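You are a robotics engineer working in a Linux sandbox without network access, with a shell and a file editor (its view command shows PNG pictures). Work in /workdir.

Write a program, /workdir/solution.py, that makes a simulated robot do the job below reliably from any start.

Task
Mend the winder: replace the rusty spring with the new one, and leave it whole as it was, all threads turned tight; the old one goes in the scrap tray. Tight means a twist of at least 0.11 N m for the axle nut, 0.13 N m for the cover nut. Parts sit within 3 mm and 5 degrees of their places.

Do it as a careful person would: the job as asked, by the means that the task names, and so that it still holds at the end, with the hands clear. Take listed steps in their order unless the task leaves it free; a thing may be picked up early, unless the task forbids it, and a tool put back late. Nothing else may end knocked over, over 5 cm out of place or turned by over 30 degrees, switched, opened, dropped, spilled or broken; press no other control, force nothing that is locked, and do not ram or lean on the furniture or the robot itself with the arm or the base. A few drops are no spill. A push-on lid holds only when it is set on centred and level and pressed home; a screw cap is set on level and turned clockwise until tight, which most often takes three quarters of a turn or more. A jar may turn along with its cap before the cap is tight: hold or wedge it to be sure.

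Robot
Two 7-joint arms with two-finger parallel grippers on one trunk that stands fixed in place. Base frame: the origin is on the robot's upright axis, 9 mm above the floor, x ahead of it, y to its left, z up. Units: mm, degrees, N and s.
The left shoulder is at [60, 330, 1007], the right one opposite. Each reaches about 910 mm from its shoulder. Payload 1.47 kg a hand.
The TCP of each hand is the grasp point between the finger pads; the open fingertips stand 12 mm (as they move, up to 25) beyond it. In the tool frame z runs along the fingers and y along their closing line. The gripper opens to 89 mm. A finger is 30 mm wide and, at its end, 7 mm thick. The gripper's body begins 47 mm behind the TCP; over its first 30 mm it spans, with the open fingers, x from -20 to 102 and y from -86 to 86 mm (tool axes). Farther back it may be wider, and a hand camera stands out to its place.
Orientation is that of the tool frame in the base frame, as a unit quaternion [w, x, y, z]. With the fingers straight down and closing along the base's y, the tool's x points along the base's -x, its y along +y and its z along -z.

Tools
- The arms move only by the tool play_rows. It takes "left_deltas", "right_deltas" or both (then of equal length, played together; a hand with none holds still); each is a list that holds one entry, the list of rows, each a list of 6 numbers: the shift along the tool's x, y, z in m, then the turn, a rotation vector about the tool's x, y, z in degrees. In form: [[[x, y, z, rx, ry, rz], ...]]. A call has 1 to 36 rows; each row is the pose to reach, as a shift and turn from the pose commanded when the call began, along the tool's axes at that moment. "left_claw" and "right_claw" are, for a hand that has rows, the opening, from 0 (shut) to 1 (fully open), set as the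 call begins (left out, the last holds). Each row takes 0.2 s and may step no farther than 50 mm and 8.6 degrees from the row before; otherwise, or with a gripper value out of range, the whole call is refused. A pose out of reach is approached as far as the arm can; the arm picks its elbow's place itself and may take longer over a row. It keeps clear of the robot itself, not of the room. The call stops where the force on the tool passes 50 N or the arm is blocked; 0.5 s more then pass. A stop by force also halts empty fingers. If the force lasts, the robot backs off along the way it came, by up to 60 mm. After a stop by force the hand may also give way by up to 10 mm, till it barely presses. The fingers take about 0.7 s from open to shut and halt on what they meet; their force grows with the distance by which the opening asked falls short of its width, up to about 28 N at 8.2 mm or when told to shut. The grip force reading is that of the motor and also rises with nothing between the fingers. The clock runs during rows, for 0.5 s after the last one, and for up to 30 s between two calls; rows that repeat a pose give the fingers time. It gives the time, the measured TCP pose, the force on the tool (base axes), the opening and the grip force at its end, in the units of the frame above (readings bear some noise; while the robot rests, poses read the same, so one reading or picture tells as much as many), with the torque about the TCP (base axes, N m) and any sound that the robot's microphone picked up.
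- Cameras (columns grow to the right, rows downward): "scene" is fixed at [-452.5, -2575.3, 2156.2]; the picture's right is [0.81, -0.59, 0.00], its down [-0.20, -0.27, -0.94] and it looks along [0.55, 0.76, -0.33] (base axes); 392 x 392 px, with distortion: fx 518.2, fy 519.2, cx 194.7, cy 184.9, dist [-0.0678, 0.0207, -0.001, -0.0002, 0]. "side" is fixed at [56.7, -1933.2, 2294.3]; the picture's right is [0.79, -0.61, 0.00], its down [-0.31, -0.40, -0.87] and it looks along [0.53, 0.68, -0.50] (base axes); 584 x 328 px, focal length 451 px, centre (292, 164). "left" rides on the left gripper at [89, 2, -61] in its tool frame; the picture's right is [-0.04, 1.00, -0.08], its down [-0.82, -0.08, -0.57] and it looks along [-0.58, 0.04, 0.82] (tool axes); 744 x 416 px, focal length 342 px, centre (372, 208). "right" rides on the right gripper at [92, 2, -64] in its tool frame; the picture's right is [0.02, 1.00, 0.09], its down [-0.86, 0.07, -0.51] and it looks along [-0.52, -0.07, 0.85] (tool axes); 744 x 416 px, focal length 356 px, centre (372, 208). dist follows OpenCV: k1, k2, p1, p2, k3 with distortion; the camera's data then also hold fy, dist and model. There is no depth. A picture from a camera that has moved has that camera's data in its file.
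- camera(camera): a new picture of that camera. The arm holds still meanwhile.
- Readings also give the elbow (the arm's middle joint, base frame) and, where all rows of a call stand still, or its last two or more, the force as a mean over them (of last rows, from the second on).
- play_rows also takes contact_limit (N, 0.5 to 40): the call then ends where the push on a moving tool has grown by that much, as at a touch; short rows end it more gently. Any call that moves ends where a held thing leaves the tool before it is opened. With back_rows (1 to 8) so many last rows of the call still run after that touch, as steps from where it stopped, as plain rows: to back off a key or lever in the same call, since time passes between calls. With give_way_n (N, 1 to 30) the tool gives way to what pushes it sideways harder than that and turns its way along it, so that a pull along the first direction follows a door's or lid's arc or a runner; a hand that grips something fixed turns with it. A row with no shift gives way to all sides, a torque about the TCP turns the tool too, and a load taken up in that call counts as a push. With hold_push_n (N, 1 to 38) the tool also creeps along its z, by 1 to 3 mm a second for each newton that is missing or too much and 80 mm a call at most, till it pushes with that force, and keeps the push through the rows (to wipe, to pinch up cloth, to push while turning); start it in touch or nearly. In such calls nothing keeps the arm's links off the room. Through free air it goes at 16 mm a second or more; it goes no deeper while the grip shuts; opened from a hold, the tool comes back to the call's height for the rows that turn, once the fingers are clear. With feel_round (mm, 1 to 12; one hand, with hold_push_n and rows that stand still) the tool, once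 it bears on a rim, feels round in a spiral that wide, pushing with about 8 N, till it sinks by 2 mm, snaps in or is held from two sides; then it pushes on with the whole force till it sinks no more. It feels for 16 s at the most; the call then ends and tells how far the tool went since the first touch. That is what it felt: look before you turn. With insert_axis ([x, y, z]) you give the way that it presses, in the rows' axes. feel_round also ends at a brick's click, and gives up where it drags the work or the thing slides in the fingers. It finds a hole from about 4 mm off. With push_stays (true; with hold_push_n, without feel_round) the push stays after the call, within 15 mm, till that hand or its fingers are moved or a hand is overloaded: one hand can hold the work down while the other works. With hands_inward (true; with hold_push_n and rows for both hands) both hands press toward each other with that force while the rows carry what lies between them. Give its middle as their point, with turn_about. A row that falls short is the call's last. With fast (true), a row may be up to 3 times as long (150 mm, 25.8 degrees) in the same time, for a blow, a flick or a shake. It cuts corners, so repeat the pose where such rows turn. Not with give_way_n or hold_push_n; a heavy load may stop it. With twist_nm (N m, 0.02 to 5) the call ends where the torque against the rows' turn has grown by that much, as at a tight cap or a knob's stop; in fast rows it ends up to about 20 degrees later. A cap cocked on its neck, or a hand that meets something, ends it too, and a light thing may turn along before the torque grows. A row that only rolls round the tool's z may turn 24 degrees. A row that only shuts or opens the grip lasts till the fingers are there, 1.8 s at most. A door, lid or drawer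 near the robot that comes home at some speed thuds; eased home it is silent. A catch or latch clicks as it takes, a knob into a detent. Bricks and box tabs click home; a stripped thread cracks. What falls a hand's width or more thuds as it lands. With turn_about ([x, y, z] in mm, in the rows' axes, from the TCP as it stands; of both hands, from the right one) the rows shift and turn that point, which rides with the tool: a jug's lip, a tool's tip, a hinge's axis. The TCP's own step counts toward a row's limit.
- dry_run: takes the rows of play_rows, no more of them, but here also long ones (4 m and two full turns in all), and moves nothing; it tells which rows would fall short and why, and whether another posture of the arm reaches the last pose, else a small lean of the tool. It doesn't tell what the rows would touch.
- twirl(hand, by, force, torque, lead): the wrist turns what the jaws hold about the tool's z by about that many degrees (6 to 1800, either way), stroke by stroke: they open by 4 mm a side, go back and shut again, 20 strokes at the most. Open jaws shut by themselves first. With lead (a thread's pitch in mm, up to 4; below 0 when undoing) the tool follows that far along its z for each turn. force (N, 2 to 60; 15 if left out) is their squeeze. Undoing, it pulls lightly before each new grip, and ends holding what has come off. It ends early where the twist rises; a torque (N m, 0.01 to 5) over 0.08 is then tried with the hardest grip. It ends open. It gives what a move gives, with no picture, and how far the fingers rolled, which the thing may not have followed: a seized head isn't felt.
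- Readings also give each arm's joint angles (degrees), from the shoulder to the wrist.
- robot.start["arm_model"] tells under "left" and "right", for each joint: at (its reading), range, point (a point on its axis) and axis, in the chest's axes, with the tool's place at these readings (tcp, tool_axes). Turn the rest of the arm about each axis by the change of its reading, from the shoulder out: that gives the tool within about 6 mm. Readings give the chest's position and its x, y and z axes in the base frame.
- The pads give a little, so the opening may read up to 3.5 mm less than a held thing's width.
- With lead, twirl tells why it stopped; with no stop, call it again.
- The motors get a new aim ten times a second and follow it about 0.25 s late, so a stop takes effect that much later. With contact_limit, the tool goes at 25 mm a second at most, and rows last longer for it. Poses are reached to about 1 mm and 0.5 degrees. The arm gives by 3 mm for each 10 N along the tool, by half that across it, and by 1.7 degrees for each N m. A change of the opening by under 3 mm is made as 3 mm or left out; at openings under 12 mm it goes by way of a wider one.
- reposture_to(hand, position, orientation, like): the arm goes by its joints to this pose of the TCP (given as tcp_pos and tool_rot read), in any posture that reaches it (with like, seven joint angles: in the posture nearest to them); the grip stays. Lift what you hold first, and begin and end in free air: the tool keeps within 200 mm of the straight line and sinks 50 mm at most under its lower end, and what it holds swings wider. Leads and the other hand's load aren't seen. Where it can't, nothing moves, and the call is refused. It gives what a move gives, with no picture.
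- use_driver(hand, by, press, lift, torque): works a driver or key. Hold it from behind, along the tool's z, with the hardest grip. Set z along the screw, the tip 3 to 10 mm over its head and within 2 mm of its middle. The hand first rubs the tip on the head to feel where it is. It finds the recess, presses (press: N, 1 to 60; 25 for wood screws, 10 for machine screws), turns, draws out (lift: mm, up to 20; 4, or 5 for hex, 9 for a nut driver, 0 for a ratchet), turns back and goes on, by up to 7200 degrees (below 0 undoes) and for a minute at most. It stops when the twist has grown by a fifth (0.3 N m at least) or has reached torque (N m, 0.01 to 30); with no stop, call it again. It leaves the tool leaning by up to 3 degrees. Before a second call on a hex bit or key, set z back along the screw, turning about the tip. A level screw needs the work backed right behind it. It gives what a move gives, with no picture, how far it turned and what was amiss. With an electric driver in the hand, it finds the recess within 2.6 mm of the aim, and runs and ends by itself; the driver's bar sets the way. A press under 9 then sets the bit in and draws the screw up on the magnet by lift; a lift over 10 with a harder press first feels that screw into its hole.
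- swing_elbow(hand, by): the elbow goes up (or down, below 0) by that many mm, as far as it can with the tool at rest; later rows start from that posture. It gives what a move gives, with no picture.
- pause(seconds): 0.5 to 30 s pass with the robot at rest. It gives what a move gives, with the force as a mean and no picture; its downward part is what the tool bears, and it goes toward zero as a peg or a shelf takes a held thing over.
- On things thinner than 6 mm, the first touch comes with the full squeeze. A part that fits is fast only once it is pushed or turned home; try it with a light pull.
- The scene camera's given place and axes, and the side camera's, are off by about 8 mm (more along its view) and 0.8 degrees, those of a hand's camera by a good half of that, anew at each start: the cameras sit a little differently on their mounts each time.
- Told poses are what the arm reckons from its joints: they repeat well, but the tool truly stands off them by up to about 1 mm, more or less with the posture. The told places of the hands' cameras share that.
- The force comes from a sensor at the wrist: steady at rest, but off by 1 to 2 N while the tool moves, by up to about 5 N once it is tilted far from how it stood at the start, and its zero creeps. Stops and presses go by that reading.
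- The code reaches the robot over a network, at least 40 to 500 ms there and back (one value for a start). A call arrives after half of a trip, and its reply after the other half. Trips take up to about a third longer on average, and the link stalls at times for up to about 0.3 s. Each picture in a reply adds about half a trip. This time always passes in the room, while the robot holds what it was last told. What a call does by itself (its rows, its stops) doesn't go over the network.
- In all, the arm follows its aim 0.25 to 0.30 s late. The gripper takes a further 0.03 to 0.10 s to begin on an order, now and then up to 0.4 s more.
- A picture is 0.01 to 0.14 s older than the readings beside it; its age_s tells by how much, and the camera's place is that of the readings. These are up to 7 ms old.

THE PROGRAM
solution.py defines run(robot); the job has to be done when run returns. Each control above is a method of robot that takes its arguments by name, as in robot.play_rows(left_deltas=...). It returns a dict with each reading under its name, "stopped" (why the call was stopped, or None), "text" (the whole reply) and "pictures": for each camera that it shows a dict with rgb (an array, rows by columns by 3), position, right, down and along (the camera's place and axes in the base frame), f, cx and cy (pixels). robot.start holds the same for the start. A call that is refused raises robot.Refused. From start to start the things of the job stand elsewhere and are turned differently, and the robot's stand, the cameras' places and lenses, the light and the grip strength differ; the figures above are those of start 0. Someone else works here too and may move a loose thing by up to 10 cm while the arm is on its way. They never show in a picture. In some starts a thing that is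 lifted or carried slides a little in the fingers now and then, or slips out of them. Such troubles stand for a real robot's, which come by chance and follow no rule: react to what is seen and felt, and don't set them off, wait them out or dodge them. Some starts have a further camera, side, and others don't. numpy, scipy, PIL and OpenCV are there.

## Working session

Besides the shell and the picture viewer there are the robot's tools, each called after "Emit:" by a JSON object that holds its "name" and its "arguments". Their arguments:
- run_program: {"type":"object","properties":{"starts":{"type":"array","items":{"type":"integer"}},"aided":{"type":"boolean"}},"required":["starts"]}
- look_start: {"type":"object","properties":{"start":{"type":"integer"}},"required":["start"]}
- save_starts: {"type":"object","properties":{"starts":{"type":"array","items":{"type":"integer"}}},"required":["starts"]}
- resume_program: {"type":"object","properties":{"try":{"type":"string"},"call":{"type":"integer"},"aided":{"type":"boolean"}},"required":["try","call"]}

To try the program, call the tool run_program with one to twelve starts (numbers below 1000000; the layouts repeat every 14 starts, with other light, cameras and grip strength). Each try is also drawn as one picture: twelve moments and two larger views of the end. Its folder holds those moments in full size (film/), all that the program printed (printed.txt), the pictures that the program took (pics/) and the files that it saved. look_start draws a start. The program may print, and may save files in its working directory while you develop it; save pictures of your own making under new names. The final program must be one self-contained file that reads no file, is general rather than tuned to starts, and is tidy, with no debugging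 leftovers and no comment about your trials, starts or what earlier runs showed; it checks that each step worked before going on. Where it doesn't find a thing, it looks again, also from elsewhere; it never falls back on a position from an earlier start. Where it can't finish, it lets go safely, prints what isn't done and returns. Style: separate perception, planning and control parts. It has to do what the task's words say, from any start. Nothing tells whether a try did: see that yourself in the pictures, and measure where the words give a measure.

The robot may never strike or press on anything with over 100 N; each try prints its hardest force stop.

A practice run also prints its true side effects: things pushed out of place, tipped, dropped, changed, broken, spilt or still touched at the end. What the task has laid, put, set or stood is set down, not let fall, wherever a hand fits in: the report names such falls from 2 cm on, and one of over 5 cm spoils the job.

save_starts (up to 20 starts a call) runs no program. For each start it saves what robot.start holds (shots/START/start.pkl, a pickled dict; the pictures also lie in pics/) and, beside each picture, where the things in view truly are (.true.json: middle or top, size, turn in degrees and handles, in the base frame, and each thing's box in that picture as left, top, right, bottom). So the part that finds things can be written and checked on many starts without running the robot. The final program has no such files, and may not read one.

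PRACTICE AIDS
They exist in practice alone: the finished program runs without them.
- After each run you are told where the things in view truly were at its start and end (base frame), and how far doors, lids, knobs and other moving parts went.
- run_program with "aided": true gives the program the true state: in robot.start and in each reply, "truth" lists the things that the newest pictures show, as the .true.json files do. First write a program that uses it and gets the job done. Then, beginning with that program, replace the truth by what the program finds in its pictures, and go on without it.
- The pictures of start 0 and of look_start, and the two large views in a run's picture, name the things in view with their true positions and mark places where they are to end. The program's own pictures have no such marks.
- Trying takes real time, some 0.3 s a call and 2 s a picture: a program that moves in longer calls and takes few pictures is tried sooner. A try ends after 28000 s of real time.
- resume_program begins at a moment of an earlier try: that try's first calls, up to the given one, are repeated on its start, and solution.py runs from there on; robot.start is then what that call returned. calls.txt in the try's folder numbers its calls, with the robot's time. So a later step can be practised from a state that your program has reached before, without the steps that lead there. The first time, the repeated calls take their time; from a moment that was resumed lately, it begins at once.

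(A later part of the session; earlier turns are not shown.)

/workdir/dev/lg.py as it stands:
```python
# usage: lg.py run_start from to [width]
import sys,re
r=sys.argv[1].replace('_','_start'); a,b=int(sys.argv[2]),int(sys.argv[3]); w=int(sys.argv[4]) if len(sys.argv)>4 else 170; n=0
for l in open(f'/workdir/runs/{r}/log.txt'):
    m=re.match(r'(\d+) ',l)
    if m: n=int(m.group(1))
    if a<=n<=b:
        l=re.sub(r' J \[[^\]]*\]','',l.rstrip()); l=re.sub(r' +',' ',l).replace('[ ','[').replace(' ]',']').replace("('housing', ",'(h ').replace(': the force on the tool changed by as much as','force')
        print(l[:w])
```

```bash
cd /workdir && cat src/g_job.py
```

```text
@dataclass(eq=False)
class Part:
    kind: Kind
    seat: tuple  # the place of its foot in the winder's frame
    pose: Pose = None  # where it was last seen or left
    astray: bool = False  # whether it may have fallen or tipped since
    hidden_at: Pose = None  # where it could not be seen from close by


class Job:
    """The steps of the repair. Each begins with a look at where its part is, so it can be repeated."""
    TRIES = 16

    def __init__(self, robot):
        self.robot = robot
        self.arms = [Arm(robot, hand) for hand in ("left", "right")]
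        self.main = self.winder = self.level = self.board = self.tray = None
        self.bumps = []  # where the fingers have been in vain
        self.nuts = [Part(COVER_NUT, (*stud, 39)) for stud in STUDS]
        self.cover, self.reel = Part(COVER, (0, 0, 16)), Part(REEL, (0, 0, 16))
        self.old, self.new = Part(RUSTY_SPRING, (0, 0, 4)), Part(NEW_SPRING, (0, 0, 4))
        self.stack = [*self.nuts, self.cover, Part(AXLE_NUT, (0, 0, 42)), self.reel]
        self.parts = [*self.stack, self.old, self.new]

    # ---- the order of the work

    def steps(self):
        return [("find the winder", self.survey, ()),
                *[(f"take off the {part.kind.name}", self.remove, (part,)) for part in [*self.stack, self.old]],
                ("lay the rusty spring in the scrap tray", self.scrap, (self.old,)),
                *[(f"fit the {part.kind.name}", self.install, (part,)) for part in [self.new, *self.stack[::-1]]],
                ("see that the rusty spring is still in the tray", self.scrap, (self.old,))]

    def mend(self):
        """Does the job; returns the names of the steps that are not done."""
        steps = self.steps()
        try:
            while steps:
                self.attempt(*steps[0])
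                del steps[0]
        except (Failure, self.robot.Refused) as failure:
            print(f"Stopping: {failure}.")
        finally:
            for arm in self.arms:
                self.withdraw(arm)
        return [name for name, _, _ in steps]

    def attempt(self, name, step, parts):
        for _ in range(self.TRIES):
            try:
                return step(*parts)
            except (Mishap, self.robot.Refused) as mishap:
                print(f"While trying to {name}: {mishap}.")
                for arm in self.arms:
                    self.free_hand(arm)
                for part in parts:
                    part.astray = True
        raise Failure(f"could not {name}")

    def free_hand(self, arm):
        """After a mishap: lays down what the hand still carries, or lets go of what stands."""
        for tries_left in (2, 1, 0):
            with contextlib.suppress(Mishap, self.robot.Refused):
                if arm.part is not None and tries_left:
                    self.park(arm)
                elif arm.part is not None:
                    arm.slide(arm.aim.at_height(self.level).p)
                    self.release(arm, arm.pose @ arm.hold)
        arm.part = None
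        if self.winder is not None and arm.aim.p[2] < self.clear_height(arm) - 1:
            arm.grip(arm.gap + 2 * FINGER_ROOM)
            arm.slide(arm.aim.at_height(self.clear_height(arm)).p, limit=10)

    def withdraw(self, arm):
        try:
            self.free_hand(arm)
            self.rest(arm)
        except (Mishap, self.robot.Refused) as mishap:
            print(f"The {arm.hand} arm did not get back to rest: {mishap}.")

    # ---- getting about

    def clear_height(self, arm, goal=None):
        """The TCP's height at which the fingers, and what they hold, pass over all on the way to a goal."""
        hanging, radius = 32.0, 60.0
        if arm.part is not None:
            hanging = arm.aim.p[2] - arm.part.kind.solid(arm.aim @ arm.hold)[:, 2].min()
            radius = max(arm.part.kind.radius, arm.part.kind.width / 2 + 15)
        tall = [(self.winder @ (MIDDLE, 0, 0), 95), (self.cover.pose.p, 35)]
        if goal is not None and all(beside(point, arm.aim.p, goal.p) > radius + size for point, size in tall):
            return self.level + REEL.height + hanging + 6
        return self.level + (WINDER_HEIGHT if self.closed else 53) + hanging + 2

    def rest(self, arm):
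        goal = arm.reach.rest()
        if np.linalg.norm(arm.aim.p - goal.p) > 20:
            arm.travel(goal, 0 if self.winder is None else self.clear_height(arm) + 40, OPEN)

    def untwist(self, arm):
        arm.move(arm.aim.at_height(arm.reach.rest().p[2] - 60))
        arm.unfold()

    def go(self, arm, goal, gap=None):
        """Takes an arm to a pose, with the other one out of its way."""
        for other in self.arms:
            if other is not arm:
                self.rest(other)
        if arm.twisted and arm.part is None:
            self.untwist(arm)
        arm.travel(goal, 0 if self.winder is None else self.clear_height(arm, goal), gap)

    def view_of(self, point, distance=230, arm=None, **how):
        """A picture from above a point, or None where no arm gets there."""
        nearest = min(self.arms, key=lambda one: apart(point, one.reach.shoulder) - 110 * (one is self.main))
        arm = arm or nearest
        goal = arm.reach.viewpoint(arm.lens, point, distance, **how)
        if goal is None:
            return None
        self.go(arm, goal, OPEN)
        view = arm.look()
        if self.board is not None:
            self.board.update(view)
        return view

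    # ---- finding things

    def survey(self):
        """Finds the winder, and learns how the cameras sit and where the board is free."""
        for arm in self.arms:
            arm.unfold()
        for arm in self.arms:
            for goal in arm.reach.lookouts():
                if arm.mount is None:
                    self.go(arm, goal, OPEN)
                    arm.mount = mount_from_fingers(arm.look())
        cover = self.first_sight_of_cover()
        arm = self.main = min(self.arms, key=lambda one: apart(cover.p, one.reach.shoulder))
        middle = cover @ (MIDDLE, 0, 23)
        views = [self.view_of(middle, 215, arm, aside=aside, least_tilt=tilt)
                 for aside, tilt in ((-45, 10), (45, 10), (10, 30))]
        if None in views:
            raise Failure("the winder is out of reach")
        mount, sighting = mount_from_cover(views, np.zeros(6) if arm.mount is None else arm.mount, cover)
        if sighting.support < 0.6:
            raise Mishap("the views of the winder don't agree")
        arm.mount, self.winder = mount, sighting.pose.raised(-16)
        self.level = self.winder.p[2]
        for part in [*self.stack, self.old]:
            part.pose = self.seat(part)
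        self.board = BoardMap(views[-1], self.winder.p.copy())
        for side in (-140, 140):
            view = self.view_of(self.winder.p + (-70, side, 0), 340, arm)
            view = view.without(COVER.solid(self.cover.pose, 5))
            self.new.pose = self.new.pose or spot(view, NEW_SPRING, self.winder.p, 360)
            self.tray = self.tray or spot_tray(view, self.level)
        self.find_tray()
        if self.new.pose is None:
            self.find(self.new)
        else:
            self.new.pose = self.new.pose.at_height(self.level)

    def first_sight_of_cover(self):
        for arm in self.arms:
            for goal in arm.reach.lookouts():
                self.go(arm, goal, OPEN)
                cover = spot_cover(arm.look().without_fingers())
                if cover is not None:
                    return cover
        raise Failure("the winder is nowhere to be seen")

    def search_points(self, last):
        """Where to look for a thing: where it was, round there, and then all over the bench."""
        points = [self.winder.p + (x, y, 0) for y in (-300, -190, -80, 30, 140, 250) for x in (40, -40, -120)]
        if last is None:
            return points
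        shifts = ((0, 0, 0), (0, 75, 0), (-60, 0, 0), (0, -75, 0), (60, 0, 0))
        last = last.at_height(min(last.p[2], self.level + 25)).p
        return [last + shift for shift in shifts] + sorted(points, key=lambda point: apart(point, last))

    def seat(self, part):
        return self.winder @ Pose(part.seat)

    def is_seated(self, part):
        """Whether the part is on its pin: a nut on its thread, any other right home."""
        if part.pose is None or part.kind.on_head or any(arm.part is part for arm in self.arms):
            return False
        off = self.seat(part).toward(part.pose)
        play = 4 + (part.kind.thread.length if part.kind.thread else 0)
        return apart(off, (0, 0)) < 3.5 and -5 < off[2] < play and part.pose.lean < (12 if part.kind.thread else 3)

    def is_over_housing(self, part, margin=0.0):
        x, y, _ = self.winder.inverse() @ part.pose @ (UP * part.kind.height / 2)
        return abs(x - MIDDLE) < 72 + margin and abs(y) < 51 + margin

    def is_beside_reel(self, part):
        return (self.is_seated(self.reel) and not self.closed
                and self.is_over_housing(part) and part.pose.p[2] < self.level + 25)

    @property
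    def closed(self):
        return self.is_seated(self.cover)

    def find(self, part):
        """Looks for a part till it is found, and notes where it is."""
        others = [other.pose @ (UP * other.kind.face[2]) for other in self.parts if other is not part and other.pose
                  and (other in self.nuts or other is self.cover or not self.is_seated(other))]
        views, yaw = [], (part.pose or self.winder).yaw
        for point in self.search_points(part.pose):
            view = self.view_of(point)
            if view is None:
                continue
            if part.pose is not None and not part.astray:
                pose = spot(view, part.kind, part.pose.p, 8, others)
                part.astray = pose is None
                if pose is not None:
                    part.pose = pose.at_height(part.pose.p[2])
                    return
            views = sorted([*views, view], key=lambda one: apart(one.camera.p, view.camera.p))
            for kind, pose in search_all_ways(views, part.kind, Pose.level((*point[:2], self.level), yaw), others):
                if pose is not None:
                    part.kind = kind
                    self.note(part, pose, view)
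                    return
        raise Failure(f"the {part.kind.name} is nowhere to be seen")

    def note(self, part, pose, view):
        """Notes a part's new pose; one whose middle is as low as it can be stands level."""
        if part is not self.cover and apart(pose.p, self.seat(part).p) < 25:
            with contextlib.suppress(Mishap):
                self.check_winder(view.without(part.kind.solid(pose)))
        sunk = self.level - part.kind.solid(pose, 0)[:, 2].min()
        pose = pose.raised(sunk if 0 < sunk < 8 else 0)
        seat, half = self.seat(part), UP * part.kind.height / 2
        if part.pose is not None and apart(part.pose @ half, pose @ half) > 6:
            self.bumps = []
        upright = Pose.level(pose @ half - half, pose.yaw)
        z = seat.p[2] if apart(upright.p, seat.p) < 3.5 else self.level
        stands = abs(upright.p[2] - z) < 2.2 and pose.lean < TOPPLED
        part.pose, part.astray = upright.at_height(z) if stands else pose, False

    def find_tray(self):
        for point in self.search_points(self.tray):
            view = self.view_of(point, 260)
            tray = None if view is None else spot_tray(view, self.level)
            if tray is not None:
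                self.tray = tray
                return view
        raise Failure("the scrap tray is nowhere to be seen")

    def check_winder(self, view):
        """Measures the winder anew, as it has some play between its chocks."""
        if not self.closed and self.is_seated(self.reel):
            view = view.without(REEL.solid(self.seat(self.reel)))
        pose = measure_winder(view, self.winder.at_height(self.level), self.closed)
        if pose is None:
            raise Mishap("the winder is not where it was")
        seated = [part for part in self.parts if self.is_seated(part)]
        self.winder = pose
        for part in seated:
            part.pose = self.seat(part)

    def check_hold(self, arm):
        """Sees how the part lies in the hand; returns the view, with the part masked out."""
        kind = arm.part.kind
        view = arm.look()
        held = measure_held(view, kind, view.tool @ arm.hold)
        if held is None:
            raise Mishap(f"the {kind.name} is not as it was gripped")
        arm.hold = view.tool.inverse() @ held
        return view.without(kind.solid(held))

    # ---- picking up and laying down

    def straddle(self, arm, part, yaw, tilt):
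        """Brings the open fingers round a part, with a last look from just above it."""
        kind = part.kind
        above = max(kind.height - kind.tips + 20, self.level + 48 - part.pose.p[2] - kind.tips)
        above += 0.5 * min(part.pose.lean, 30)
        self.go(arm, grasp_askew(kind, part.pose, yaw, tilt).raised(above), kind.width + 2 * FINGER_ROOM)
        view = arm.look()
        if self.is_seated(part):
            self.check_winder(view)
        elif is_overturned(view, kind, part.pose):
            part.kind = OVERTURNED[kind]
            raise Mishap(f"the {kind.name} lies the other way up")
        else:
            pose = measure(view, kind, part.pose)
            if pose is None and (part.hidden_at is None or apart(part.hidden_at.p, part.pose.p) > 3):
                part.hidden_at = part.pose
                raise Mishap(f"the {kind.name} is not to be seen where it was")
            part.pose, part.hidden_at = pose or part.pose, None
        goal = grasp_askew(kind, part.pose, yaw, tilt)
        closing = goal.R[:, 1]
        arm.move(goal.shifted((UP - closing * closing[2]) * (above - 8)))
        arm.slide(goal.p, gentle=2)
        if arm.pose.p[2] > goal.p[2] + 4:
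            self.avoid(arm)
            raise Mishap(f"a finger met something beside the {kind.name}")

    def avoid(self, arm):
        """Keeps later tries away from where the fingertips now are, till the part has moved."""
        self.bumps += [arm.pose @ (0, side * (arm.gap / 2 + 4), fingertip(arm.gap)) for side in (1, -1)]

    def close_on(self, arm, part):
        """Grips a part without dragging at it; returns the force that the free hand read."""
        arm.grip(None)
        free_force = arm.force
        arm.grip(part.kind.width - 15)
        if not arm.holds(part.kind):
            raise Mishap(f"the fingers missed the {part.kind.name}")
        arm.relieve(free_force)
        return free_force

    def take(self, arm, part):
        """Notes that the part is in the hand; the fingers have centred it between them."""
        hold = arm.pose.inverse() @ part.pose
        arm.part, arm.hold = part, Pose(hold.p * (1, 0, 1), hold.R)

    def pick(self, arm, part, yaw, tilt):
        self.straddle(arm, part, yaw, tilt)
        free_force = self.close_on(arm, part)
< truncated lines 322-416 >
...           self.help_up(part)
            raise Mishap(f"the {part.kind.name} lay on its side")
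        grips = {arm: self.best_grip(arm, part, least_tilt) for arm in arms}
        able = [arm for arm in arms if grips[arm] is not None]
        if not able:
            raise Failure(f"the {part.kind.name} is out of reach")
        arm = min(able, key=lambda one: grips[one].cost + 12 * (one is not self.main))
        if grips[arm].room < 2 and part is not self.cover and self.shove(part, plan_freeing):
            raise Mishap(f"the fingers had no room round the {part.kind.name}")
        if grips[arm].room < 0 and part.kind.thread and self.is_beside_reel(part):
            self.dig_out(part)
            raise Mishap(f"the {part.kind.name} lay in the housing")
        self.pick(arm, part, grips[arm].yaw, grips[arm].tilt)
        return arm

    def fetch(self, arm, part, tilt):
        """Gets a loose part into a hand with this tilt, by way of a free spot if need be."""
        grip = self.best_grip(arm, part, tilt)
        if grip is None or grip.tilt != tilt or grip.cost > tilt + 40 or part.pose.lean > 1:
            self.park(self.pick_loose(part, self.arms))
            self.find(part)
        self.pick_loose(part, [arm], tilt)

    def carry_pose(self, arm, foot, yaw=None):
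        return carrying(arm.aim, arm.aim @ arm.hold, foot, yaw)

    def lay_down(self, arm, foot, yaw):
        """Stands the held part on a point and lets go once it is borne."""
        goal = self.carry_pose(arm, foot, yaw)
        self.go(arm, goal.at_height(self.clear_height(arm, goal)))
        touched = arm.slide(goal.raised(-5).p, limit=2.5, gentle=9)
        held = arm.pose @ arm.hold
        self.board.bare &= ~self.board.under(arm.part.kind.solid(held))
        if not touched or arm.pose.p[2] > goal.p[2] + 9:
            raise Mishap(f"the {arm.part.kind.name} found no footing")
        self.release(arm, Pose.level(held.p, held.yaw).at_height(foot[2]))

    def release(self, arm, pose):
        part, arm.part = arm.part, None
        part.pose = pose
        arm.grip(part.kind.width + 2 * FINGER_ROOM)
        arm.move(arm.aim.at_height(self.clear_height(arm)))

    def free_cells(self, part):
        """Maps of where the board is free for a part: as last seen, and as far as all else is known."""
        taken = self.board.under(self.winder @ HOUSING_BULK, self.tray @ TRAY,
                                 *[other.kind.solid(other.pose) for other in self.parts if other is not part])
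        return self.board.bare & ~taken, self.board.wood & ~taken

    def park(self, arm):
        """Lays the held part on a free spot, from which the main arm can take it upright."""
        part = arm.part
        later = [other.kind for other in [*self.stack, self.old] if other is not part and self.is_seated(other)]
        toward = self.tray.p if part is self.old else arm.aim.p
        possible = arm.reach.covers(part.kind, self.board.points, arm.aim.lean if arm.aim.lean > 8 else 0)
        handy = possible & self.main.reach.covers(part.kind, self.board.points, 0)
        for free, reachable in itertools.product(self.free_cells(part), (handy, possible)):
            foot = plan_spot(self.board, free, reachable, part.kind, later, (arm.aim @ arm.hold).yaw, toward)
            if foot is not None:
                self.lay_down(arm, foot, arm.reach.bearing(foot) if arm.aim.lean > 8 else arm.aim.yaw)
                return
        raise Mishap(f"there is no room for the {part.kind.name}")

    def tumble(self, nut):
        """Takes a nut that stands on its head and lays it on its side, from where it can be tipped upright."""
        arm = self.main
        self.fetch(arm, nut, 0)
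        goal = plan_tumble(self.board, self.free_cells(nut)[1], arm.reach, self.obstacles(nut), nut.kind, arm.hold)
        if goal is None:
            raise Mishap(f"there is no room to turn the {nut.kind.name} over")
        self.go(arm, Pose(goal.p, tool_axes(goal.yaw, 0)).raised(95))
        arm.move(goal.raised(95))
        arm.slide(goal.raised(-4).p, gentle=8)
        nut.kind, nut.pose, arm.part = OVERTURNED[nut.kind], arm.pose @ arm.hold, None
        arm.grip(nut.kind.width + 2 * FINGER_ROOM)
        self.untwist(arm)

    def dig_out(self, nut):
        """Gets a nut out of the housing by taking the reel off for the while."""
        steps = [(f"take off the {part.kind.name}", self.remove, (part,)) for part in (self.reel, nut)]
        if self.is_seated(self.new):
            steps.append(("fit the reel", self.install, (self.reel,)))
        for step in steps:
            self.attempt(*step)

    # ---- taking apart

    def remove(self, part):
        self.find(part)
        if not self.is_seated(part):
            if (part.pose.p[2] == self.level and apart(part.pose.p, self.tray.p) > 60
                    and apart(part.pose.p, self.winder @ (MIDDLE, 0, 0)) > 95):
                return
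            arm = self.pick_loose(part, self.arms)
        elif part.kind.thread:
            arm = self.unscrew(part)
        else:
            arm = self.main
            self.pick(arm, part, self.square_yaw, self.seat_tilt(part))
        self.park(arm)

    def stroke(self, nut):
        stroke = plan_stroke(self.main.reach, nut.kind, self.seat(nut).p)
        if stroke is None:
            raise Failure(f"the {nut.kind.name} is out of reach")
        return stroke

    def seat_tilt(self, part):
        """The tilt with which the main arm holds a part at its seat."""
        if part.kind.thread:
            return self.stroke(part).tilt
        tilt = self.main.reach.least_tilt(part.kind, self.seat(part).p, self.square_yaw)
        if tilt is None:
            raise Failure("the winder is out of reach")
        return tilt

    def unscrew(self, nut):
        """Turns a nut off its thread, stroke by stroke, and lifts it clear."""
        arm, kind, thread, stroke = self.main, nut.kind, nut.kind.thread, self.stroke(nut)
        self.straddle(arm, nut, stroke.middle, stroke.tilt)
        pivot, height = arm.aim.inverse() @ nut.pose.p, arm.aim.p[2]
        for count in range(1, math.ceil((thread.turns + 3) * 360 / stroke.angle)):
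            axis = arm.aim @ pivot
            arm.swing(axis, stroke.low - arm.aim.yaw, height - arm.aim.p[2], gap=kind.width + 2 * FINGER_ROOM)
            if count * stroke.angle / 360 < thread.turns + 0.3:
                arm.swing(axis, stroke.angle, thread.lead(stroke.angle), gap=0)
            elif self.draw_off(arm, nut, axis, stroke):
                arm.swing(axis, stroke.middle - arm.aim.yaw, 8, pace=12)
                return arm
            if not arm.holds(kind):
                break
        arm.swing(axis, stroke.middle - arm.aim.yaw, gap=kind.width + 2 * FINGER_ROOM)
        raise Mishap(f"the {kind.name} does not come off")

    def draw_off(self, arm, nut, axis, stroke):
        """Makes a stroke that ends with a light pull; tells whether the nut came away.

        A nut that jams at the start of its thread is turned in a little, which frees it for the next stroke.
        """
        thread, loose = nut.kind.thread, nut.kind.width + 2 * FINGER_ROOM
        height = arm.aim.p[2] + thread.length
        arm.swing(axis, stroke.angle - 50, thread.lead(stroke.angle - 50), gap=0, twist_nm=JAM_TORQUE)
        arm.grip(loose)
        arm.move(arm.aim.at_height(height))
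        free_force = self.close_on(arm, nut)
        nut.pose = self.seat(nut).raised(thread.length)
        self.take(arm, nut)
        for angle, rise in ((20, 0.5), (10, 1.2), (10, 1.8), (10, 3)):
            jammed = arm.swing(axis, angle, rise, pace=8, twist_nm=JAM_TORQUE)
            if jammed or arm.force[2] < free_force[2] - 1.6:
                break
        else:
            return True
        arm.part = None
        arm.move(arm.aim.at_height(height))
        if jammed:
            arm.swing(axis, stroke.middle - arm.aim.yaw, gap=loose)
            arm.grip(0)
            arm.swing(axis, -30)
        return False

    # ---- the old spring

    def scrap(self, spring):
        """Lays the rusty spring in the tray."""
        if self.is_in_tray(spring):
            return
        self.find(spring)
        arm = min(self.arms, key=lambda one: apart(self.tray.p, one.reach.shoulder))
        tilt = arm.reach.least_tilt(spring.kind, self.tray.p, self.tray_yaw(arm))
        if tilt is None:
            raise Failure("the scrap tray is out of reach")
        self.fetch(arm, spring, tilt)
        self.go(arm, self.carry_pose(arm, self.tray.p + UP * 36, self.tray_yaw(arm)))
        if not shows_tray(self.check_hold(arm), self.tray):
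            raise Mishap("the tray is no longer where it was")
        self.lay_down(arm, self.tray @ (0, 0, TRAY_FLOOR), self.tray_yaw(arm))
        if not self.is_in_tray(spring):
            raise Mishap("the rusty spring is not to be seen in the tray")

    def is_in_tray(self, spring):
        view = self.find_tray().without_fingers()
        marks = round_marks(view, spring.kind, self.tray @ (0, 0, TRAY_FLOOR), 28)
        return any(score > 0.45 for score, _ in marks)

    def tray_yaw(self, arm):
        bearing = arm.reach.bearing(self.tray.p)
        return bearing + wrapped(self.tray.yaw - bearing, 90)

    # ---- building up

    def install(self, part):
        self.find(part)
        if part.kind.on_head:
            self.tumble(part)
            raise Mishap(f"the {part.kind.name} stood on its head")
        if not self.is_seated(part):
            self.fetch(self.main, part, self.seat_tilt(part))
            self.put_on(part)
        elif part.kind.thread:
            stroke = self.stroke(part)
            self.straddle(self.main, part, stroke.middle, stroke.tilt)
            self.screw(part, 0)
        self.check_home(part)

    def check_home(self, part):
        seat = self.seat(part)
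        aside = math.copysign(110, (self.winder @ (MIDDLE, 0, 0))[1] - seat.p[1])
        view = self.view_of(seat.p + (-20, aside, 0), 220, self.main) or self.view_of(self.winder.p, 260, self.main)
        self.check_winder(view)
        rise = measure_rise(view, part.kind, self.seat(part))
        if rise is None or rise > 2.5:
            raise Mishap(f"the {part.kind.name} is not home")

    def over_seat(self, arm, height):
        """The tool's pose that holds its part so high over that part's seat."""
        part, seat = arm.part, self.seat(arm.part)
        if part is self.cover:
            return seat.raised(height) @ arm.hold.inverse()
        yaw = self.stroke(part).middle if part.kind.thread else self.square_yaw
        return self.carry_pose(arm, seat.p + UP * height, yaw)

    def put_on(self, part):
        """Lowers the held part over its pin: a nut to the start of its thread, others right home."""
        arm, kind = self.main, part.kind
        self.go(arm, self.over_seat(arm, max(kind.entry + 10, 57 - part.seat[2])))
        view = self.check_hold(arm)
        if part is not self.cover:
            self.check_winder(view)
        for height in (5, 3):
            arm.move(self.over_seat(arm, kind.entry + height))
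        bottom, free_force = self.over_seat(arm, kind.thread.length if kind.thread else 0).p[2], arm.force
        for feel in (4, 4, 5) if kind.thread else (0, 3, 4, 5):
            if kind.thread or self.lower(arm, bottom) > 2.5:
                arm.press(feel)
            if arm.pose.p[2] < bottom + (1.5 if kind.thread else 2.5):
                break
        else:
            self.draw_up(arm, free_force)
            raise Mishap(f"the {kind.name} does not go on")
        part.pose, arm.part = self.seat(part), None
        arm.stand_off(kind.width + 22)
        if kind.thread:
            self.screw(part, kind.thread.turns - 0.5)
        else:
            arm.move(arm.aim.at_height(self.clear_height(arm)))

    @staticmethod
    def lower(arm, bottom):
        """Goes down till the held part is borne; returns how far the tool then is above the height bottom."""
        arm.slide(arm.aim.at_height(bottom - 3).p, gentle=6)
        return arm.pose.p[2] - bottom

    def screw(self, nut, free_turns):
        """Turns a nut, which the fingers are round, down and tight; briskly for the first free_turns."""
        arm, kind, thread, stroke = self.main, nut.kind, nut.kind.thread, self.stroke(nut)
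        axis, loose = self.seat(nut).p, kind.width + STROKE_ROOM
        arm.move(grasp(kind, axis, stroke.middle, stroke.tilt))
        turned, tight, margins = 0.0, False, list(TORQUE_MARGINS)
        while not tight and margins and turned < (thread.turns + 3) * 360:
            brisk = turned + stroke.angle < free_turns * 360
            angle = stroke.angle if brisk else min(stroke.angle, 240)
            lead = thread.lead(angle)
            start = grasp(kind, axis + UP * lead, stroke.high, stroke.tilt)
            arm.swing(axis, stroke.high - arm.aim.yaw, start.p[2] - arm.aim.p[2], gap=loose)
            stopped = arm.swing(axis, -angle, -lead, gap=0, pace=22 if brisk else 7, twist_nm=0.1)
            turned += stroke.high - arm.aim.yaw + 10 * stopped
            if not arm.holds(kind):
                break
            loaded = arm.twist(axis)
            arm.grip(loose)
            if stopped or loaded - arm.twist(axis) > 0.08:
                twist = self.tighten(arm, nut, stroke, thread.tight + margins[0])
                tight = twist >= thread.tight + margins[0]
                margins = margins[1:] if twist > 0.08 else margins
        arm.grip(loose)
        arm.swing(axis, stroke.middle - arm.aim.yaw)
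        if not tight:
            raise Mishap(f"the {kind.name} does not come tight")

    def tighten(self, arm, nut, stroke, torque):
        """Takes a fresh grip and turns on in small steps, up to a torque; returns the most that the nut bore.

        Pads that slip on the nut's corners take hold again on its flats.
        """
        axis, half = self.seat(nut).p, min(27.0, stroke.angle / 2)
        yaws, free_twists = stroke.middle + np.array([-half, 0, half]), []
        for yaw in yaws:  # the sensor's zero changes with the hand's pose
            arm.swing(axis, yaw - arm.aim.yaw)
            arm.move(grasp(nut.kind, axis, yaw, stroke.tilt))
            free_twists.append(arm.twist(axis))
        free_force = self.close_on(arm, nut)
        most, first_gap = 0.0, arm.gap
        for count in range(int(2 * half / 3)):
            arm.play([arm.aim.swung(-3, axis)] * 3)
            most = max(most, arm.twist(axis) - np.interp(arm.aim.yaw, yaws, free_twists))
            turns_freely = count >= 4 and most < 0.05 and abs(arm.gap - first_gap) < 0.5
            if most >= torque or turns_freely:
                break
            arm.relieve(free_force, 3)
        return most


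def run(robot):
    left_undone = Job(robot).mend()
    if left_undone:
        print("Not done: " + "; ".join(left_undone) + ".")
    else:
        print("The winder is mended and the rusty spring is in the scrap tray.")
```

```bash
cd /workdir && sed -n 318,420p src/g_job.py
```

```text
    def pick(self, arm, part, yaw, tilt):
        self.straddle(arm, part, yaw, tilt)
        free_force = self.close_on(arm, part)
        self.take(arm, part)
        self.draw_up(arm, free_force)
        self.bumps = []
        if part.pose.p[2] == self.level:
            self.board.bare |= self.board.under(part.kind.solid(part.pose, 10))
        if part.pose.lean > 1:
            arm.move(arm.aim.at_height(max(self.clear_height(arm), arm.aim.p[2])))
            arm.move(self.carry_pose(arm, (arm.aim @ arm.hold).p))

    def draw_up(self, arm, free_force):
        """Lifts the held part gently off its footing or its pin; one that is caught is left there."""
        part, start = arm.part, arm.aim.p
        held, seat = arm.aim @ arm.hold, self.seat(part)
        lift = max(10, (apart(held.p, seat.p) < 10) * (seat.p[2] + part.kind.entry + 3 - held.p[2]))
        for _ in range(3):
            stopped = arm.slide(start + UP * lift)
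            caught = arm.force[2] < free_force[2] - (2.0 if part.kind.thread else 3.5)
            if caught or not stopped:
                break
        on_axle = lift > REEL.height
        if caught or stopped or (on_axle and self.lifts_housing(arm)):
            arm.slide(start, limit=8)
            if on_axle:
                arm.swing(held.p, 30, pace=8, twist_nm=JAM_TORQUE)  # loosens what wedges it
            part.pose, arm.part = held, None
            raise Mishap(f"the {part.kind.name} is caught")

    def lifts_housing(self, arm):
        """Whether the housing, which is too light to be felt, has come up with the held part."""
        view = arm.look().without(arm.part.kind.solid(arm.pose @ arm.hold))
        return measure_winder(view, self.winder, False) is None

    @property
    def square_yaw(self):
        """The tool's yaw that closes the fingers along the winder's length."""
        return wrapped(self.winder.yaw + 90, 180)

    def obstacles(self, part):
        """Points on all that stands round a part."""
        return np.vstack([self.winder @ HOUSING_BULK, self.tray @ TRAY_RIM, *self.bumps]
                         + [other.pose @ other.kind.outline[:, :3] for other in self.parts if other is not part])

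    def best_grip(self, arm, part, least_tilt=0):
        liked = self.square_yaw + (part.pose.yaw - self.winder.yaw if part is self.cover else 0)
        floor = self.level - BOARD_THICKNESS * (part.pose.p[2] < self.level - 5)
        return plan_grip(arm.reach, self.obstacles(part), floor, part.kind, part.pose, liked, least_tilt)

    def shove(self, part, plan):
        """Moves a part with the shut fingertips of the nearest arm that has a plan; tells whether one had."""
        for arm in sorted(self.arms, key=lambda one: apart(part.pose.p, one.reach.shoulder)):
            shove = plan(arm.reach, self.obstacles(part), part.kind, part.pose)
            if shove is not None:
                self.go(arm, shove.start.at_height(max(self.clear_height(arm), shove.start.p[2] + 15)), 0)
                met = arm.slide(shove.start.p - UP * 5 * shove.on_top, gentle=9)
                self.avoid(arm)
                if not met:
                    arm.slide(shove.start.p + shove.way)
                elif shove.on_top and arm.pose.p[2] < shove.start.p[2] + 9:
                    arm.drag(shove.way)
                arm.slide(arm.aim.at_height(self.clear_height(arm)).p, limit=10)
                return True
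        return False

    def lift_out(self, nut):
        """Takes a nut that lies on its side to a free spot; tells whether there was room to try."""
        arm = self.main
        pinch = plan_pinch(arm.reach, self.obstacles(nut), nut.kind, nut.pose)
        if pinch is None:
            return False
        above = pinch.tool.at_height(max(self.clear_height(arm), pinch.tool.p[2] + 25))
        self.go(arm, above, pinch.kind.width + PINCH_ROOM)
        met = arm.slide(pinch.tool.p, gentle=9)
        self.avoid(arm)
        if not met:
            lying = Part(pinch.kind, nut.seat, pinch.pose)
            free_force = self.close_on(arm, lying)
            self.take(arm, lying)
            self.draw_up(arm, free_force)
            self.park(arm)
            nut.pose, self.bumps = lying.pose, []
        return True

    def help_up(self, nut):
        """Takes the next step toward standing a lying nut up; that is done best away from the winder."""
        if self.is_over_housing(nut, 25) and self.lift_out(nut):
            return
        if self.is_beside_reel(nut):
            self.dig_out(nut)
        else:
            self.shove(nut, plan_righting)

    def pick_loose(self, part, arms, least_tilt=0):
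        """Picks a loose part up with whichever of the arms takes it best; returns that arm."""
        if part.kind.drums and part.pose.lean > TOPPLED:
            self.help_up(part)
            raise Mishap(f"the {part.kind.name} lay on its side")
        grips = {arm: self.best_grip(arm, part, least_tilt) for arm in arms}
        able = [arm for arm in arms if grips[arm] is not None]
        if not able:
```

```bash
cd /workdir && cat src/e_plan.py
```

```text
# ======================================================================================
# Planning
# ======================================================================================

TILTS = (0, 15, 20, 25, 30, 35, 40, 45)
FINGER_ROOM = 4.5  # between an open finger and the part
STROKE_ROOM = 7.5  # how far the fingers open to go back round a nut
PINCH_ROOM = 6.0  # how far they open round a nut that lies on its side
HAND_BODY = ((-22, 115), (-86, 86), (-120, -47))


def tool_axes(yaw, tilt):
    """Fingers down with the camera toward yaw, their tips leaning that way by tilt."""
    return rotation(UP * yaw) @ rotation((0, -tilt, 0)) @ np.diag([1.0, -1.0, -1.0])


def grasp(kind, foot, yaw, tilt):
    """The tool's pose for gripping an upright part; a tilted finger holds it by its low corner."""
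    sin, cos = math.sin(math.radians(tilt)), math.cos(math.radians(tilt))
    behind = min(15 * cos, 3 * cos / max(sin, 1e-6))
    corner = Pose.level(foot, yaw) @ (-behind, 0, kind.tips - sin)
    axes = tool_axes(yaw, tilt)
    return Pose(corner - axes @ (-15, 0, fingertip(kind.width)), axes)


def grasp_askew(kind, pose, yaw, tilt):
    """The same grip on a part that may lean."""
    return Pose(pose.p, tipping(pose.axis)) @ grasp(kind, (0, 0, 0), yaw, tilt)


def poke(point, yaw, tilt):
    """The tool's pose that has the lowest part of its shut fingertips on a point."""
    axes = tool_axes(yaw, tilt)
    return Pose(point - axes @ (-15 * (tilt > 0), 0, fingertip(0)), axes)


class Reach:
    """Where an arm can put its tool."""
    ARM, HAND, WRIST_OFFSET = 640.0, 246.8, 76.0

    def __init__(self, shoulder):
        self.shoulder = shoulder

    def bearing(self, point):
        return heading(point - self.shoulder)

    def spare(self, tool):
        """How much of the arm's length is left at this pose; below 0 it is out of reach."""
        x, y, z = (tool @ (0, 0, -self.HAND) - self.shoulder) @ tool.R
        return self.ARM - math.hypot(z, math.hypot(x, y) - self.WRIST_OFFSET)

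    def has(self, tool, lift=0.0):
        return self.spare(tool) > 0 and self.spare(tool.raised(lift)) > 0

    def suits(self, tool):
        """Whether the hand can come down to this pose, with the wrist off its stops."""
        outward = rotation(UP * self.bearing(tool.p))[:, 0]
        return abs(tool.yaw) < 150 and tool.axis[2] < -0.6 and tool.axis @ outward > -0.2 and self.has(tool, 60)

    def least_tilt(self, kind, foot, yaw, lift=60.0):
        """The least tilt at which a part can be gripped there and lifted, or None."""
        return next((tilt for tilt in TILTS if self.has(grasp(kind, foot, yaw, tilt), lift)), None)

    def covers(self, kind, feet, tilt):
        """Which of these points of one level are in easy reach for a part held with that tilt."""
        ahead = [(self.shoulder[0] + distance, self.shoulder[1], feet[..., 2].max()) for distance in range(400, 950, 5)]
        farthest = max(foot for foot in ahead if self.has(grasp(kind, foot, 0, tilt), 60))
        return apart(feet, self.shoulder) < apart(farthest, self.shoulder) - 10

    def station(self, distance, yaw, tilt):
        """A pose just under the shoulder's height; yaw counts toward the robot's middle."""
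        yaw = -math.copysign(1, self.shoulder[1]) * yaw
        return Pose(Pose.level(self.shoulder, yaw) @ (distance, 0, -30), tool_axes(yaw, tilt))

    def rest(self):
        return self.station(560, 0, 0)

    def lookouts(self):
        return [self.station(distance, yaw, 22) for distance in (620, 540, 700) for yaw in (18, 40, -5)]

    def viewpoint(self, lens, target, distance, aside=0.0, least_tilt=20):
        """A pose from which the camera, mounted at lens, looks down on the target."""
        for tilt in range(least_tilt, 61, 5):
            axes = tool_axes(self.bearing(target) + aside, tilt)
            tool = Pose(target - axes @ (lens @ (0, -0.08 * distance, distance)), axes)
            if self.has(tool):
                return tool
        return None


@dataclass
class Stroke:
    """How a nut is turned: with this tilt, between these two yaws of the tool."""
    tilt: float
    low: float
    high: float

    @property
    def middle(self):
        return (self.low + self.high) / 2

    @property
    def angle(self):
        return self.high - self.low


def plan_stroke(reach, kind, foot):
    """The most upright grip that leaves room for a useful stroke, or None."""
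    if reach.has(grasp(kind, foot, 0, 0), 30):
        return Stroke(0, -150, 150)
    bearing = reach.bearing(foot)
    for wanted, tilt in itertools.product((55, 40, 25), TILTS[1:]):
        for half in range(70, wanted - 1, -5):
            if all(reach.has(grasp(kind, foot, bearing + yaw, tilt), 20) for yaw in (-half, 0, half)):
                return Stroke(tilt, bearing - half, bearing + half)
    return None


def nearby(obstacles, point):
    distances = apart(obstacles, point)
    return obstacles[distances < distances.min() + 130]


def clearance(tool, gap, obstacles, floor):
    """The room round the open hand: to the nearest obstacle point, or below 0 where it dips under the floor."""
    ribs = [((-14, 14), sorted((s * gap / 2, s * (gap / 2 + 12))), (-20, fingertip(gap) - 8)) for s in (1, -1)]
    boxes = np.array([*finger_boxes(gap), *ribs, HAND_BODY])
    lowest = min((tool @ list(itertools.product(*box)))[:, 2].min() for box in boxes)
    if lowest < floor - 0.5:
        return lowest - floor
    local = (tool.inverse() @ obstacles)[:, None]
    return np.maximum(boxes[..., 0] - local, local - boxes[..., 1]).max(2).min()


@dataclass
class Grip:
    cost: float
    yaw: float
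    tilt: float
    room: float


def plan_grip(reach, obstacles, floor, kind, pose, liked_yaw, least_tilt):
    """The best way to grip a loose part: upright, with room for the fingers and near a yaw. Or None."""
    grips, obstacles = [], nearby(obstacles, pose.p)
    for turn, tilt in itertools.product(range(-180, 180, 10), TILTS):
        yaw = wrapped(liked_yaw + turn)
        tool = grasp_askew(kind, pose, yaw, tilt)
        if tilt >= least_tilt and reach.suits(tool):
            room = clearance(tool, kind.width + 2 * FINGER_ROOM, obstacles, floor)
            grips.append(Grip((tilt + tool.lean) / 2 + abs(turn) / 10 + max(0.0, 6 - room) ** 2, yaw, tilt, room))
    return min(grips, key=lambda grip: grip.cost, default=None)


def as_upright(kind, pose):
    """The kind and the pose of a lying nut, taken for a part that stands upright."""
    heights = (pose @ kind.outline[:, :3])[:, 2]
    return replace(kind, height=np.ptp(heights)), Pose(pose @ (UP * kind.height / 2)).at_height(heights.min())


@dataclass
class Pinch:
    """A grip on a lying nut, which is then carried like an upright part of this kind and pose."""
    tool: Pose
    kind: Kind
    pose: Pose


def plan_pinch(reach, obstacles, kind, pose):
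    """The most upright pinch, across the knob or by the ends, that leaves the fingers room. Or None."""
    lying, foot = as_upright(kind, pose)
    across = [(replace(lying, tips=lying.height / 2 - depth), turn) for depth in (6, 3, -2) for turn in (0, 180)]
    by_ends = [(replace(lying, tips=lying.height - depth, width=kind.height), turn)
               for depth in (15, 8) for turn in (90, -90) if pose.lean > 75]
    for tilt, (held, turn), ahead in itertools.product(TILTS, across + by_ends, (0, 6, -6, 12, -12)):
        tool = grasp(held, foot.p, heading(pose.axis) + turn, tilt) @ Pose((0 if tilt else ahead, 0, 0))
        if reach.suits(tool) and clearance(tool, held.width + PINCH_ROOM, nearby(obstacles, foot.p), 0) > 0.5:
            return Pinch(tool, held, foot)
    return None


@dataclass
class Shove:
    """A level stroke of the shut fingertips, against a part or bearing on its top."""
    start: Pose
    way: np.ndarray
    on_top: bool


def free_ways(obstacles, kind, pose, distances):
    """The level shifts by which a round part can slide without meeting anything."""
    middle = pose @ (UP * kind.height / 2)
    obstacles = obstacles[obstacles[:, 2] > kind.solid(pose, 0)[:, 2].min() + 3]
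    least = np.minimum(apart(obstacles, middle) - 1, kind.radius + 1)
    ways = [rotation(UP * bearing) @ (distance, 0, 0) for distance in distances for bearing in range(0, 360, 15)]
    return [way for way in ways if all((apart(obstacles, middle + way * k / 8) > least).all() for k in range(9))]


def plan_shove(reach, obstacles, point, way, on_top):
    """The most upright shove from a point that leaves the fingers ample room, or else a little. Or None."""
    obstacles = nearby(obstacles, point)
    stances = itertools.product((3.5, 1), TILTS[::2], (0, 11, -11, 14, -14), (0, 5, -5), range(90, 450, 15))
    for room, tilt, ahead, aside, turn in stances:
        tool = poke(point, heading(way) + turn, tilt) @ Pose((0 if tilt else ahead, aside, 0))
        if reach.suits(tool) and all(clearance(tool.shifted(way * k / 4), 0, obstacles, 0) > room for k in range(5)):
            return Shove(tool, way, on_top)
    return None


def plan_righting(reach, obstacles, kind, pose):
    """A shove that tips a lying nut onto its collar, or else pushes or drags it to where it may be. Or None."""
    middle = pose @ (UP * kind.height / 2)
    for way in sorted(free_ways(obstacles, kind, pose, [16]), key=lambda way: way @ pose.axis):
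        along = way / np.linalg.norm(way)
        height = kind.radius * (0.5 if along @ pose.axis < -0.6 else -0.4)
        shove = plan_shove(reach, obstacles, middle + UP * height - 30 * along, 42 * along, False)
        if shove is not None:
            return shove
    return plan_freeing(reach, obstacles, *as_upright(kind, pose))


def plan_freeing(reach, obstacles, kind, pose):
    """A shove that drags a part by its top to where the fingers have room round it, or None."""
    ways = free_ways(obstacles, kind, pose, (15, 30, 45, 60))
    for way in sorted(ways, key=lambda way: -min(kind.radius + 25, apart(obstacles, pose.p + way).min())):
        shove = plan_shove(reach, obstacles, pose @ (UP * kind.height), way, True)
        grip = shove and plan_grip(reach, obstacles, 0, kind, pose.shifted(way), 0, 0)
        if grip and grip.room > 2:
            return shove
    return None


def footprint(kind, yaw):
    """The cells of the board's map that a part and the fingers round it need."""
    steps = np.arange(-42, 43) * BoardMap.CELL
    x, y = np.meshgrid(steps, steps)
    if kind is COVER:
        along, across, _ = np.moveaxis(np.stack([x, y, 0 * x], axis=-1) @ rotation(UP * yaw), -1, 0)
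        return ((abs(along - MIDDLE) < 75 + 12) & (abs(across) < 54 + 12)).astype(np.uint8)
    return (np.hypot(x, y) < max(kind.radius + 12, kind.width / 2 + 24)).astype(np.uint8)


def plan_spot(board, free, reachable, kind, later, yaw, toward):
    """A spot for a part among the free and reachable cells of the board and near a point, or None.

    Room is left for the larger ones among the kinds that are to be laid down later.
    """
    free = free.astype(np.uint8)
    larger = sorted((other for other in later if other.radius > kind.radius + 5), key=lambda other: -other.radius)
    for each in larger + [kind]:
        needed = footprint(each, yaw)
        fits = (cv2.erode(free, needed, borderValue=0) > 0) & reachable
        if not fits.any():
            continue
        distances = apart(board.points, toward if each is kind else board.centre)
        cell = np.unravel_index(np.where(fits, distances, np.inf).argmin(), fits.shape)
        if each is kind:
            return board.points[cell].copy()
        taken = np.zeros_like(free)
        taken[cell] = 1
        free[cv2.dilate(taken, needed[::-1, ::-1]) > 0] = 0
    return None


def plan_tumble(board, free, reach, obstacles, kind, hold):
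    """The tool's pose that lays a held nut on its side at the near edge of the board, or None."""
    reachable = reach.covers(kind, board.points, 0)
    for aside in sorted(range(0, 500, 30), key=lambda aside: abs(aside - 350)):
        toward = reach.shoulder - (0, math.copysign(aside, reach.shoulder[1]), 0)
        foot = plan_spot(board, free, reachable, NEW_SPRING, [], 0, toward)
        if foot is not None:
            axes = tool_axes(reach.bearing(foot), 78)
            tool = Pose(foot + UP * 17 - axes @ (hold @ (UP * kind.height / 2)), axes)
            if clearance(tool, OPEN, obstacles, 0) > 5:
                return tool
    return None


def carrying(tool, held, foot, yaw=None):
    """The tool's pose, at this yaw, that stands the held part upright on foot.

    held is the part's pose while the tool is at tool.
    """
    turn = tipping(held.axis).T
    upright = Pose(foot + turn @ (tool.p - held.p), turn @ tool.R)
    return upright if yaw is None else upright.swung(yaw - upright.yaw, foot)
```

```bash
cd /workdir && grep -n "lay on its side" runs/057_start302/log.txt | head; python dev/lg.py 057_302 340 392 230 | grep -v "None" | head -90
```

```text
500:!! While trying to fit the axle nut: the axle nut lay on its side.
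534:!! While trying to fit the axle nut: the axle nut lay on its side.
561:!! While trying to fit the axle nut: the axle nut lay on its side.
588:!! While trying to fit the axle nut: the axle nut lay on its side.
340 t752 L slide<lay_down<park [575.8 100.8 777.7] y-6.1 l0.0 g21.9 F [0.2 -0.2 0.4] Tz0.00 STOP 17 force was asked; the comma
341 t754 L grip<release<lay_down [575.8 100.8 777.7] y-6.1 l0.0 g32.4 F [-0. -0.1 0.3] Tz0.00
342 t756 L move<release<lay_down [575.3 100.7 829.4] y-6.1 l0.0 g32.4 F [0.1 -0.3 0.1] Tz-0.02
!! While trying to fit the axle nut: the axle nut lay on its side.
343 t757 L move<go<view_of [561.6 110.5 880.9] y-23.9 l20.2 g88.8 F [0.1 -0.4 0.4] Tz0.01
344 PIC v063 view_of<find<install (h [736.0, 134.0, 767.0], -94.0, 0)
345 t759 L move<go<view_of [561.1 182. 881.] y-16.3 l20.3 g88.8 F [0. -0.4 -0.1] Tz0.02
346 PIC v064 view_of<find<install (h [736.0, 134.0, 767.0], -94.0, 0)
347 t763 L move<go<view_of [502.5 111. 881.5] y-26.1 l20.1 g88.8 F [0. -0.6 0.] Tz0.02
348 PIC v065 view_of<find<install (h [736.0, 134.0, 767.0], -94.0, 0)
349 t778 L move<go<view_of [563.2 37.7 881.1] y-30.0 l20.0 g88.8 F [0.3 -0.2 0.3] Tz-0.01
350 PIC v066 view_of<find<install (h [736.0, 134.0, 767.0], -94.0, 0)
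351 t797 L move<go<view_of [621.9 108.9 881.5] y-21.4 l19.9 g88.8 F [0. -0.3 0.1] Tz0.02
352 PIC v067 view_of<find<install (h [736.0, 134.0, 767.0], -94.0, 0)
 = search_ axle nut [587.2 100. 744.9] y-12.0 l78.0 true [588. 99. 747.5] y84 tilt 90 ERR [-0.8 1. -2.6]
 shove plan_righting (array([616.2, 92.3, 785.2]), 'y-105 l0', array([-40.6, 10.9, 0.]))
353 t817 L move<go<shove [615.9 92.4 828.6] y-105.2 l0.2 g0.0 F [0. -0.4 0.1] Tz-0.01
354 t821 L slide<shove<help_up [616.2 92.5 785.4] y-105.0 l0.2 g0.0 F [0.2 -0.1 0.2] Tz-0.02
355 t824 L slide<shove<help_up [575.5 102.2 785.6] y-105.0 l0.2 g0.0 F [0.1 -0.2 0.6] Tz-0.01 STOP 9 force was asked; the comman
356 t826 L slide<shove<help_up [575.9 102.4 828.7] y-105.0 l0.2 g0.0 F [0.1 -0.3 0.] Tz-0.02
!! While trying to fit the axle nut: the axle nut lay on its side.
357 t829 L move<go<view_of [556.9 113.2 892.5] y-23.4 l20.1 g88.5 F [0.5 -0.2 0.6] Tz0.00
358 PIC v068 view_of<find<install (h [736.0, 134.0, 767.0], -94.0, 0)
359 t831 L move<go<view_of [556.1 184.1 891.9] y-16.6 l20.1 g88.5 F [0.1 -0.5 0.2] Tz0.02
360 PIC v069 view_of<find<install (h [736.0, 134.0, 767.0], -94.0, 0)
361 t834 L move<go<view_of [496.2 113.2 892.] y-26.3 l19.8 g88.5 F [0.5 -0.5 0.4] Tz0.01
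362 PIC v070 view_of<find<install (h [736.0, 134.0, 767.0], -94.0, 0)
363 t850 L move<go<view_of [558.3 39.5 892.4] y-30.2 l19.9 g88.5 F [0. -0.3 0.2] Tz0.01
364 PIC v071 view_of<find<install (h [736.0, 134.0, 767.0], -94.0, 0)
 = search_ axle nut [563.5 105.1 743.9] y-14.0 l90.0 true [567. 105. 747.5] y76 tilt 90 ERR [-3.5 0.1 -3.6]
 shove plan_righting (array([592.4, 97.4, 784.4]), 'y-105 l0', array([-40.6, 10.9, 0.]))
365 t870 L move<go<shove [593. 97.4 829.2] y-105.1 l0.3 g0.0 F [0.1 0. 0.2] Tz0.00
366 t874 L slide<shove<help_up [592.5 98.3 784.7] y-105.0 l0.3 g0.0 F [0.2 -0.2 0.3] Tz0.00
367 t877 L slide<shove<help_up [552. 108.6 785.3] y-105.0 l0.3 g0.0 F [0.4 -0.1 1.1] Tz0.00 STOP 9 force was asked; the comman
368 t880 L slide<shove<help_up [552.7 108.7 828.6] y-105.0 l0.3 g0.0 F [0.3 0.1 -0.3] Tz-0.01
!! While trying to fit the axle nut: the axle nut lay on its side.
369 t882 L move<go<view_of [533.1 117.2 891.8] y-24.0 l19.9 g88.5 F [0.2 -0.4 0.1] Tz0.02
370 PIC v072 view_of<find<install (h [736.0, 134.0, 767.0], -94.0, 0)
371 t884 L move<go<view_of [532.1 188.9 892.2] y-16.6 l20.0 g88.5 F [-0.2 -0.4 0.4] Tz0.02
372 PIC v073 view_of<find<install (h [736.0, 134.0, 767.0], -94.0, 0)
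373 t888 L move<go<view_of [473.3 118.7 892.2] y-27.0 l19.7 g88.5 F [0.4 0.1 0.6] Tz0.00
374 PIC v074 view_of<find<install (h [736.0, 134.0, 767.0], -94.0, 0)
375 t902 L move<go<view_of [535. 45.3 892.7] y-31.1 l19.8 g88.5 F [0. -0.4 0.1] Tz0.02
376 PIC v075 view_of<find<install (h [736.0, 134.0, 767.0], -94.0, 0)
 = search_ axle nut [540.1 111. 746.9] y-14.0 l78.0 true [541. 111. 747.5] y75 tilt 90 ERR [-0.9 -0. -0.6]
 shove plan_righting (array([569.1, 103.2, 785.2]), 'y-105 l0', array([-40.6, 10.9, 0.]))
377 t920 L move<go<shove [569. 103.1 829.4] y-105.0 l0.2 g0.0 F [0.2 -0.3 0.2] Tz-0.01
378 t924 L slide<shove<help_up [569.6 103.5 784.5] y-104.8 l0.2 g0.0 F [0.2 -0.3 0.1] Tz0.00
379 t926 L slide<shove<help_up [540.1 111.1 785.8] y-104.8 l0.2 g0.0 F [0.1 -0.2 -0.1] Tz0.00 STOP 8 force was asked; the comman
380 t929 L slide<shove<help_up [540.2 111.3 828.5] y-104.8 l0.2 g0.0 F [-0.1 -0.3 -0.2] Tz-0.01
!! While trying to fit the axle nut: the axle nut lay on its side.
381 t931 L move<go<view_of [508.9 123.7 891.3] y-24.9 l20.1 g88.5 F [-0.1 -0.5 0.] Tz0.03
382 PIC v076 view_of<find<install
383 t933 L move<go<view_of [508.1 195.3 891.4] y-16.9 l20.1 g88.5 F [0.1 -0.6 0.1] Tz0.03
384 PIC v077 view_of<find<install
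 = search axle nut [515.6 111. 723.8] y-14.6 l5.2
 grip L 62 y36 t15 room-0.7
 grip L 62 y36 t15 room-0.7
 grip R 62 y36 t15 room-0.7
 shove plan_freeing (array([516.4, 111.6, 759.5]), 'y90 l0', array([15., 0., 0.]))
385 t937 L move<go<shove [516.1 111.7 829.3] y89.8 l0.1 g0.0 F [-0.1 -0.3 0.2] Tz-0.01
386 t941 L slide<shove<pick_loose [516. 111.4 762.8] y89.8 l0.1 g0.0 F [0. -0.3 0.7] Tz0.00 STOP 16 force was asked; the comma
387 t945 L drag<shove<pick_loose [527. 110.7 762.9] y89.4 l0.5 g0.0 F [-11.4 1.3 10.1] Tz-0.13
388 t948 L slide<shove<pick_loose [530.9 111.6 827.1] y89.9 l0.1 g0.0 F [0.2 -0.4 0.] Tz-0.02
!! While trying to fit the axle nut: the fingers had no room round the axle nut.
389 t952 L move<go<view_of [493.3 123.6 860.4] y-25.3 l20.5 g88.8 F [0.1 -0.6 0.1] Tz0.04
390 t952 L slide<move<go [491. 122.8 862.7] y-25.2 l20.5 g88.8 F [-0.2 -0.2 0.2] Tz0.01
391 PIC v078 view_of<find<install (h [736.0, 134.0, 767.0], -94.0, 0)
392 t954 L move<go<view_of [489. 193.3 863.2] y-17.4 l20.0 g88.8 F [0.1 -0.5 0.4] Tz0.02
```

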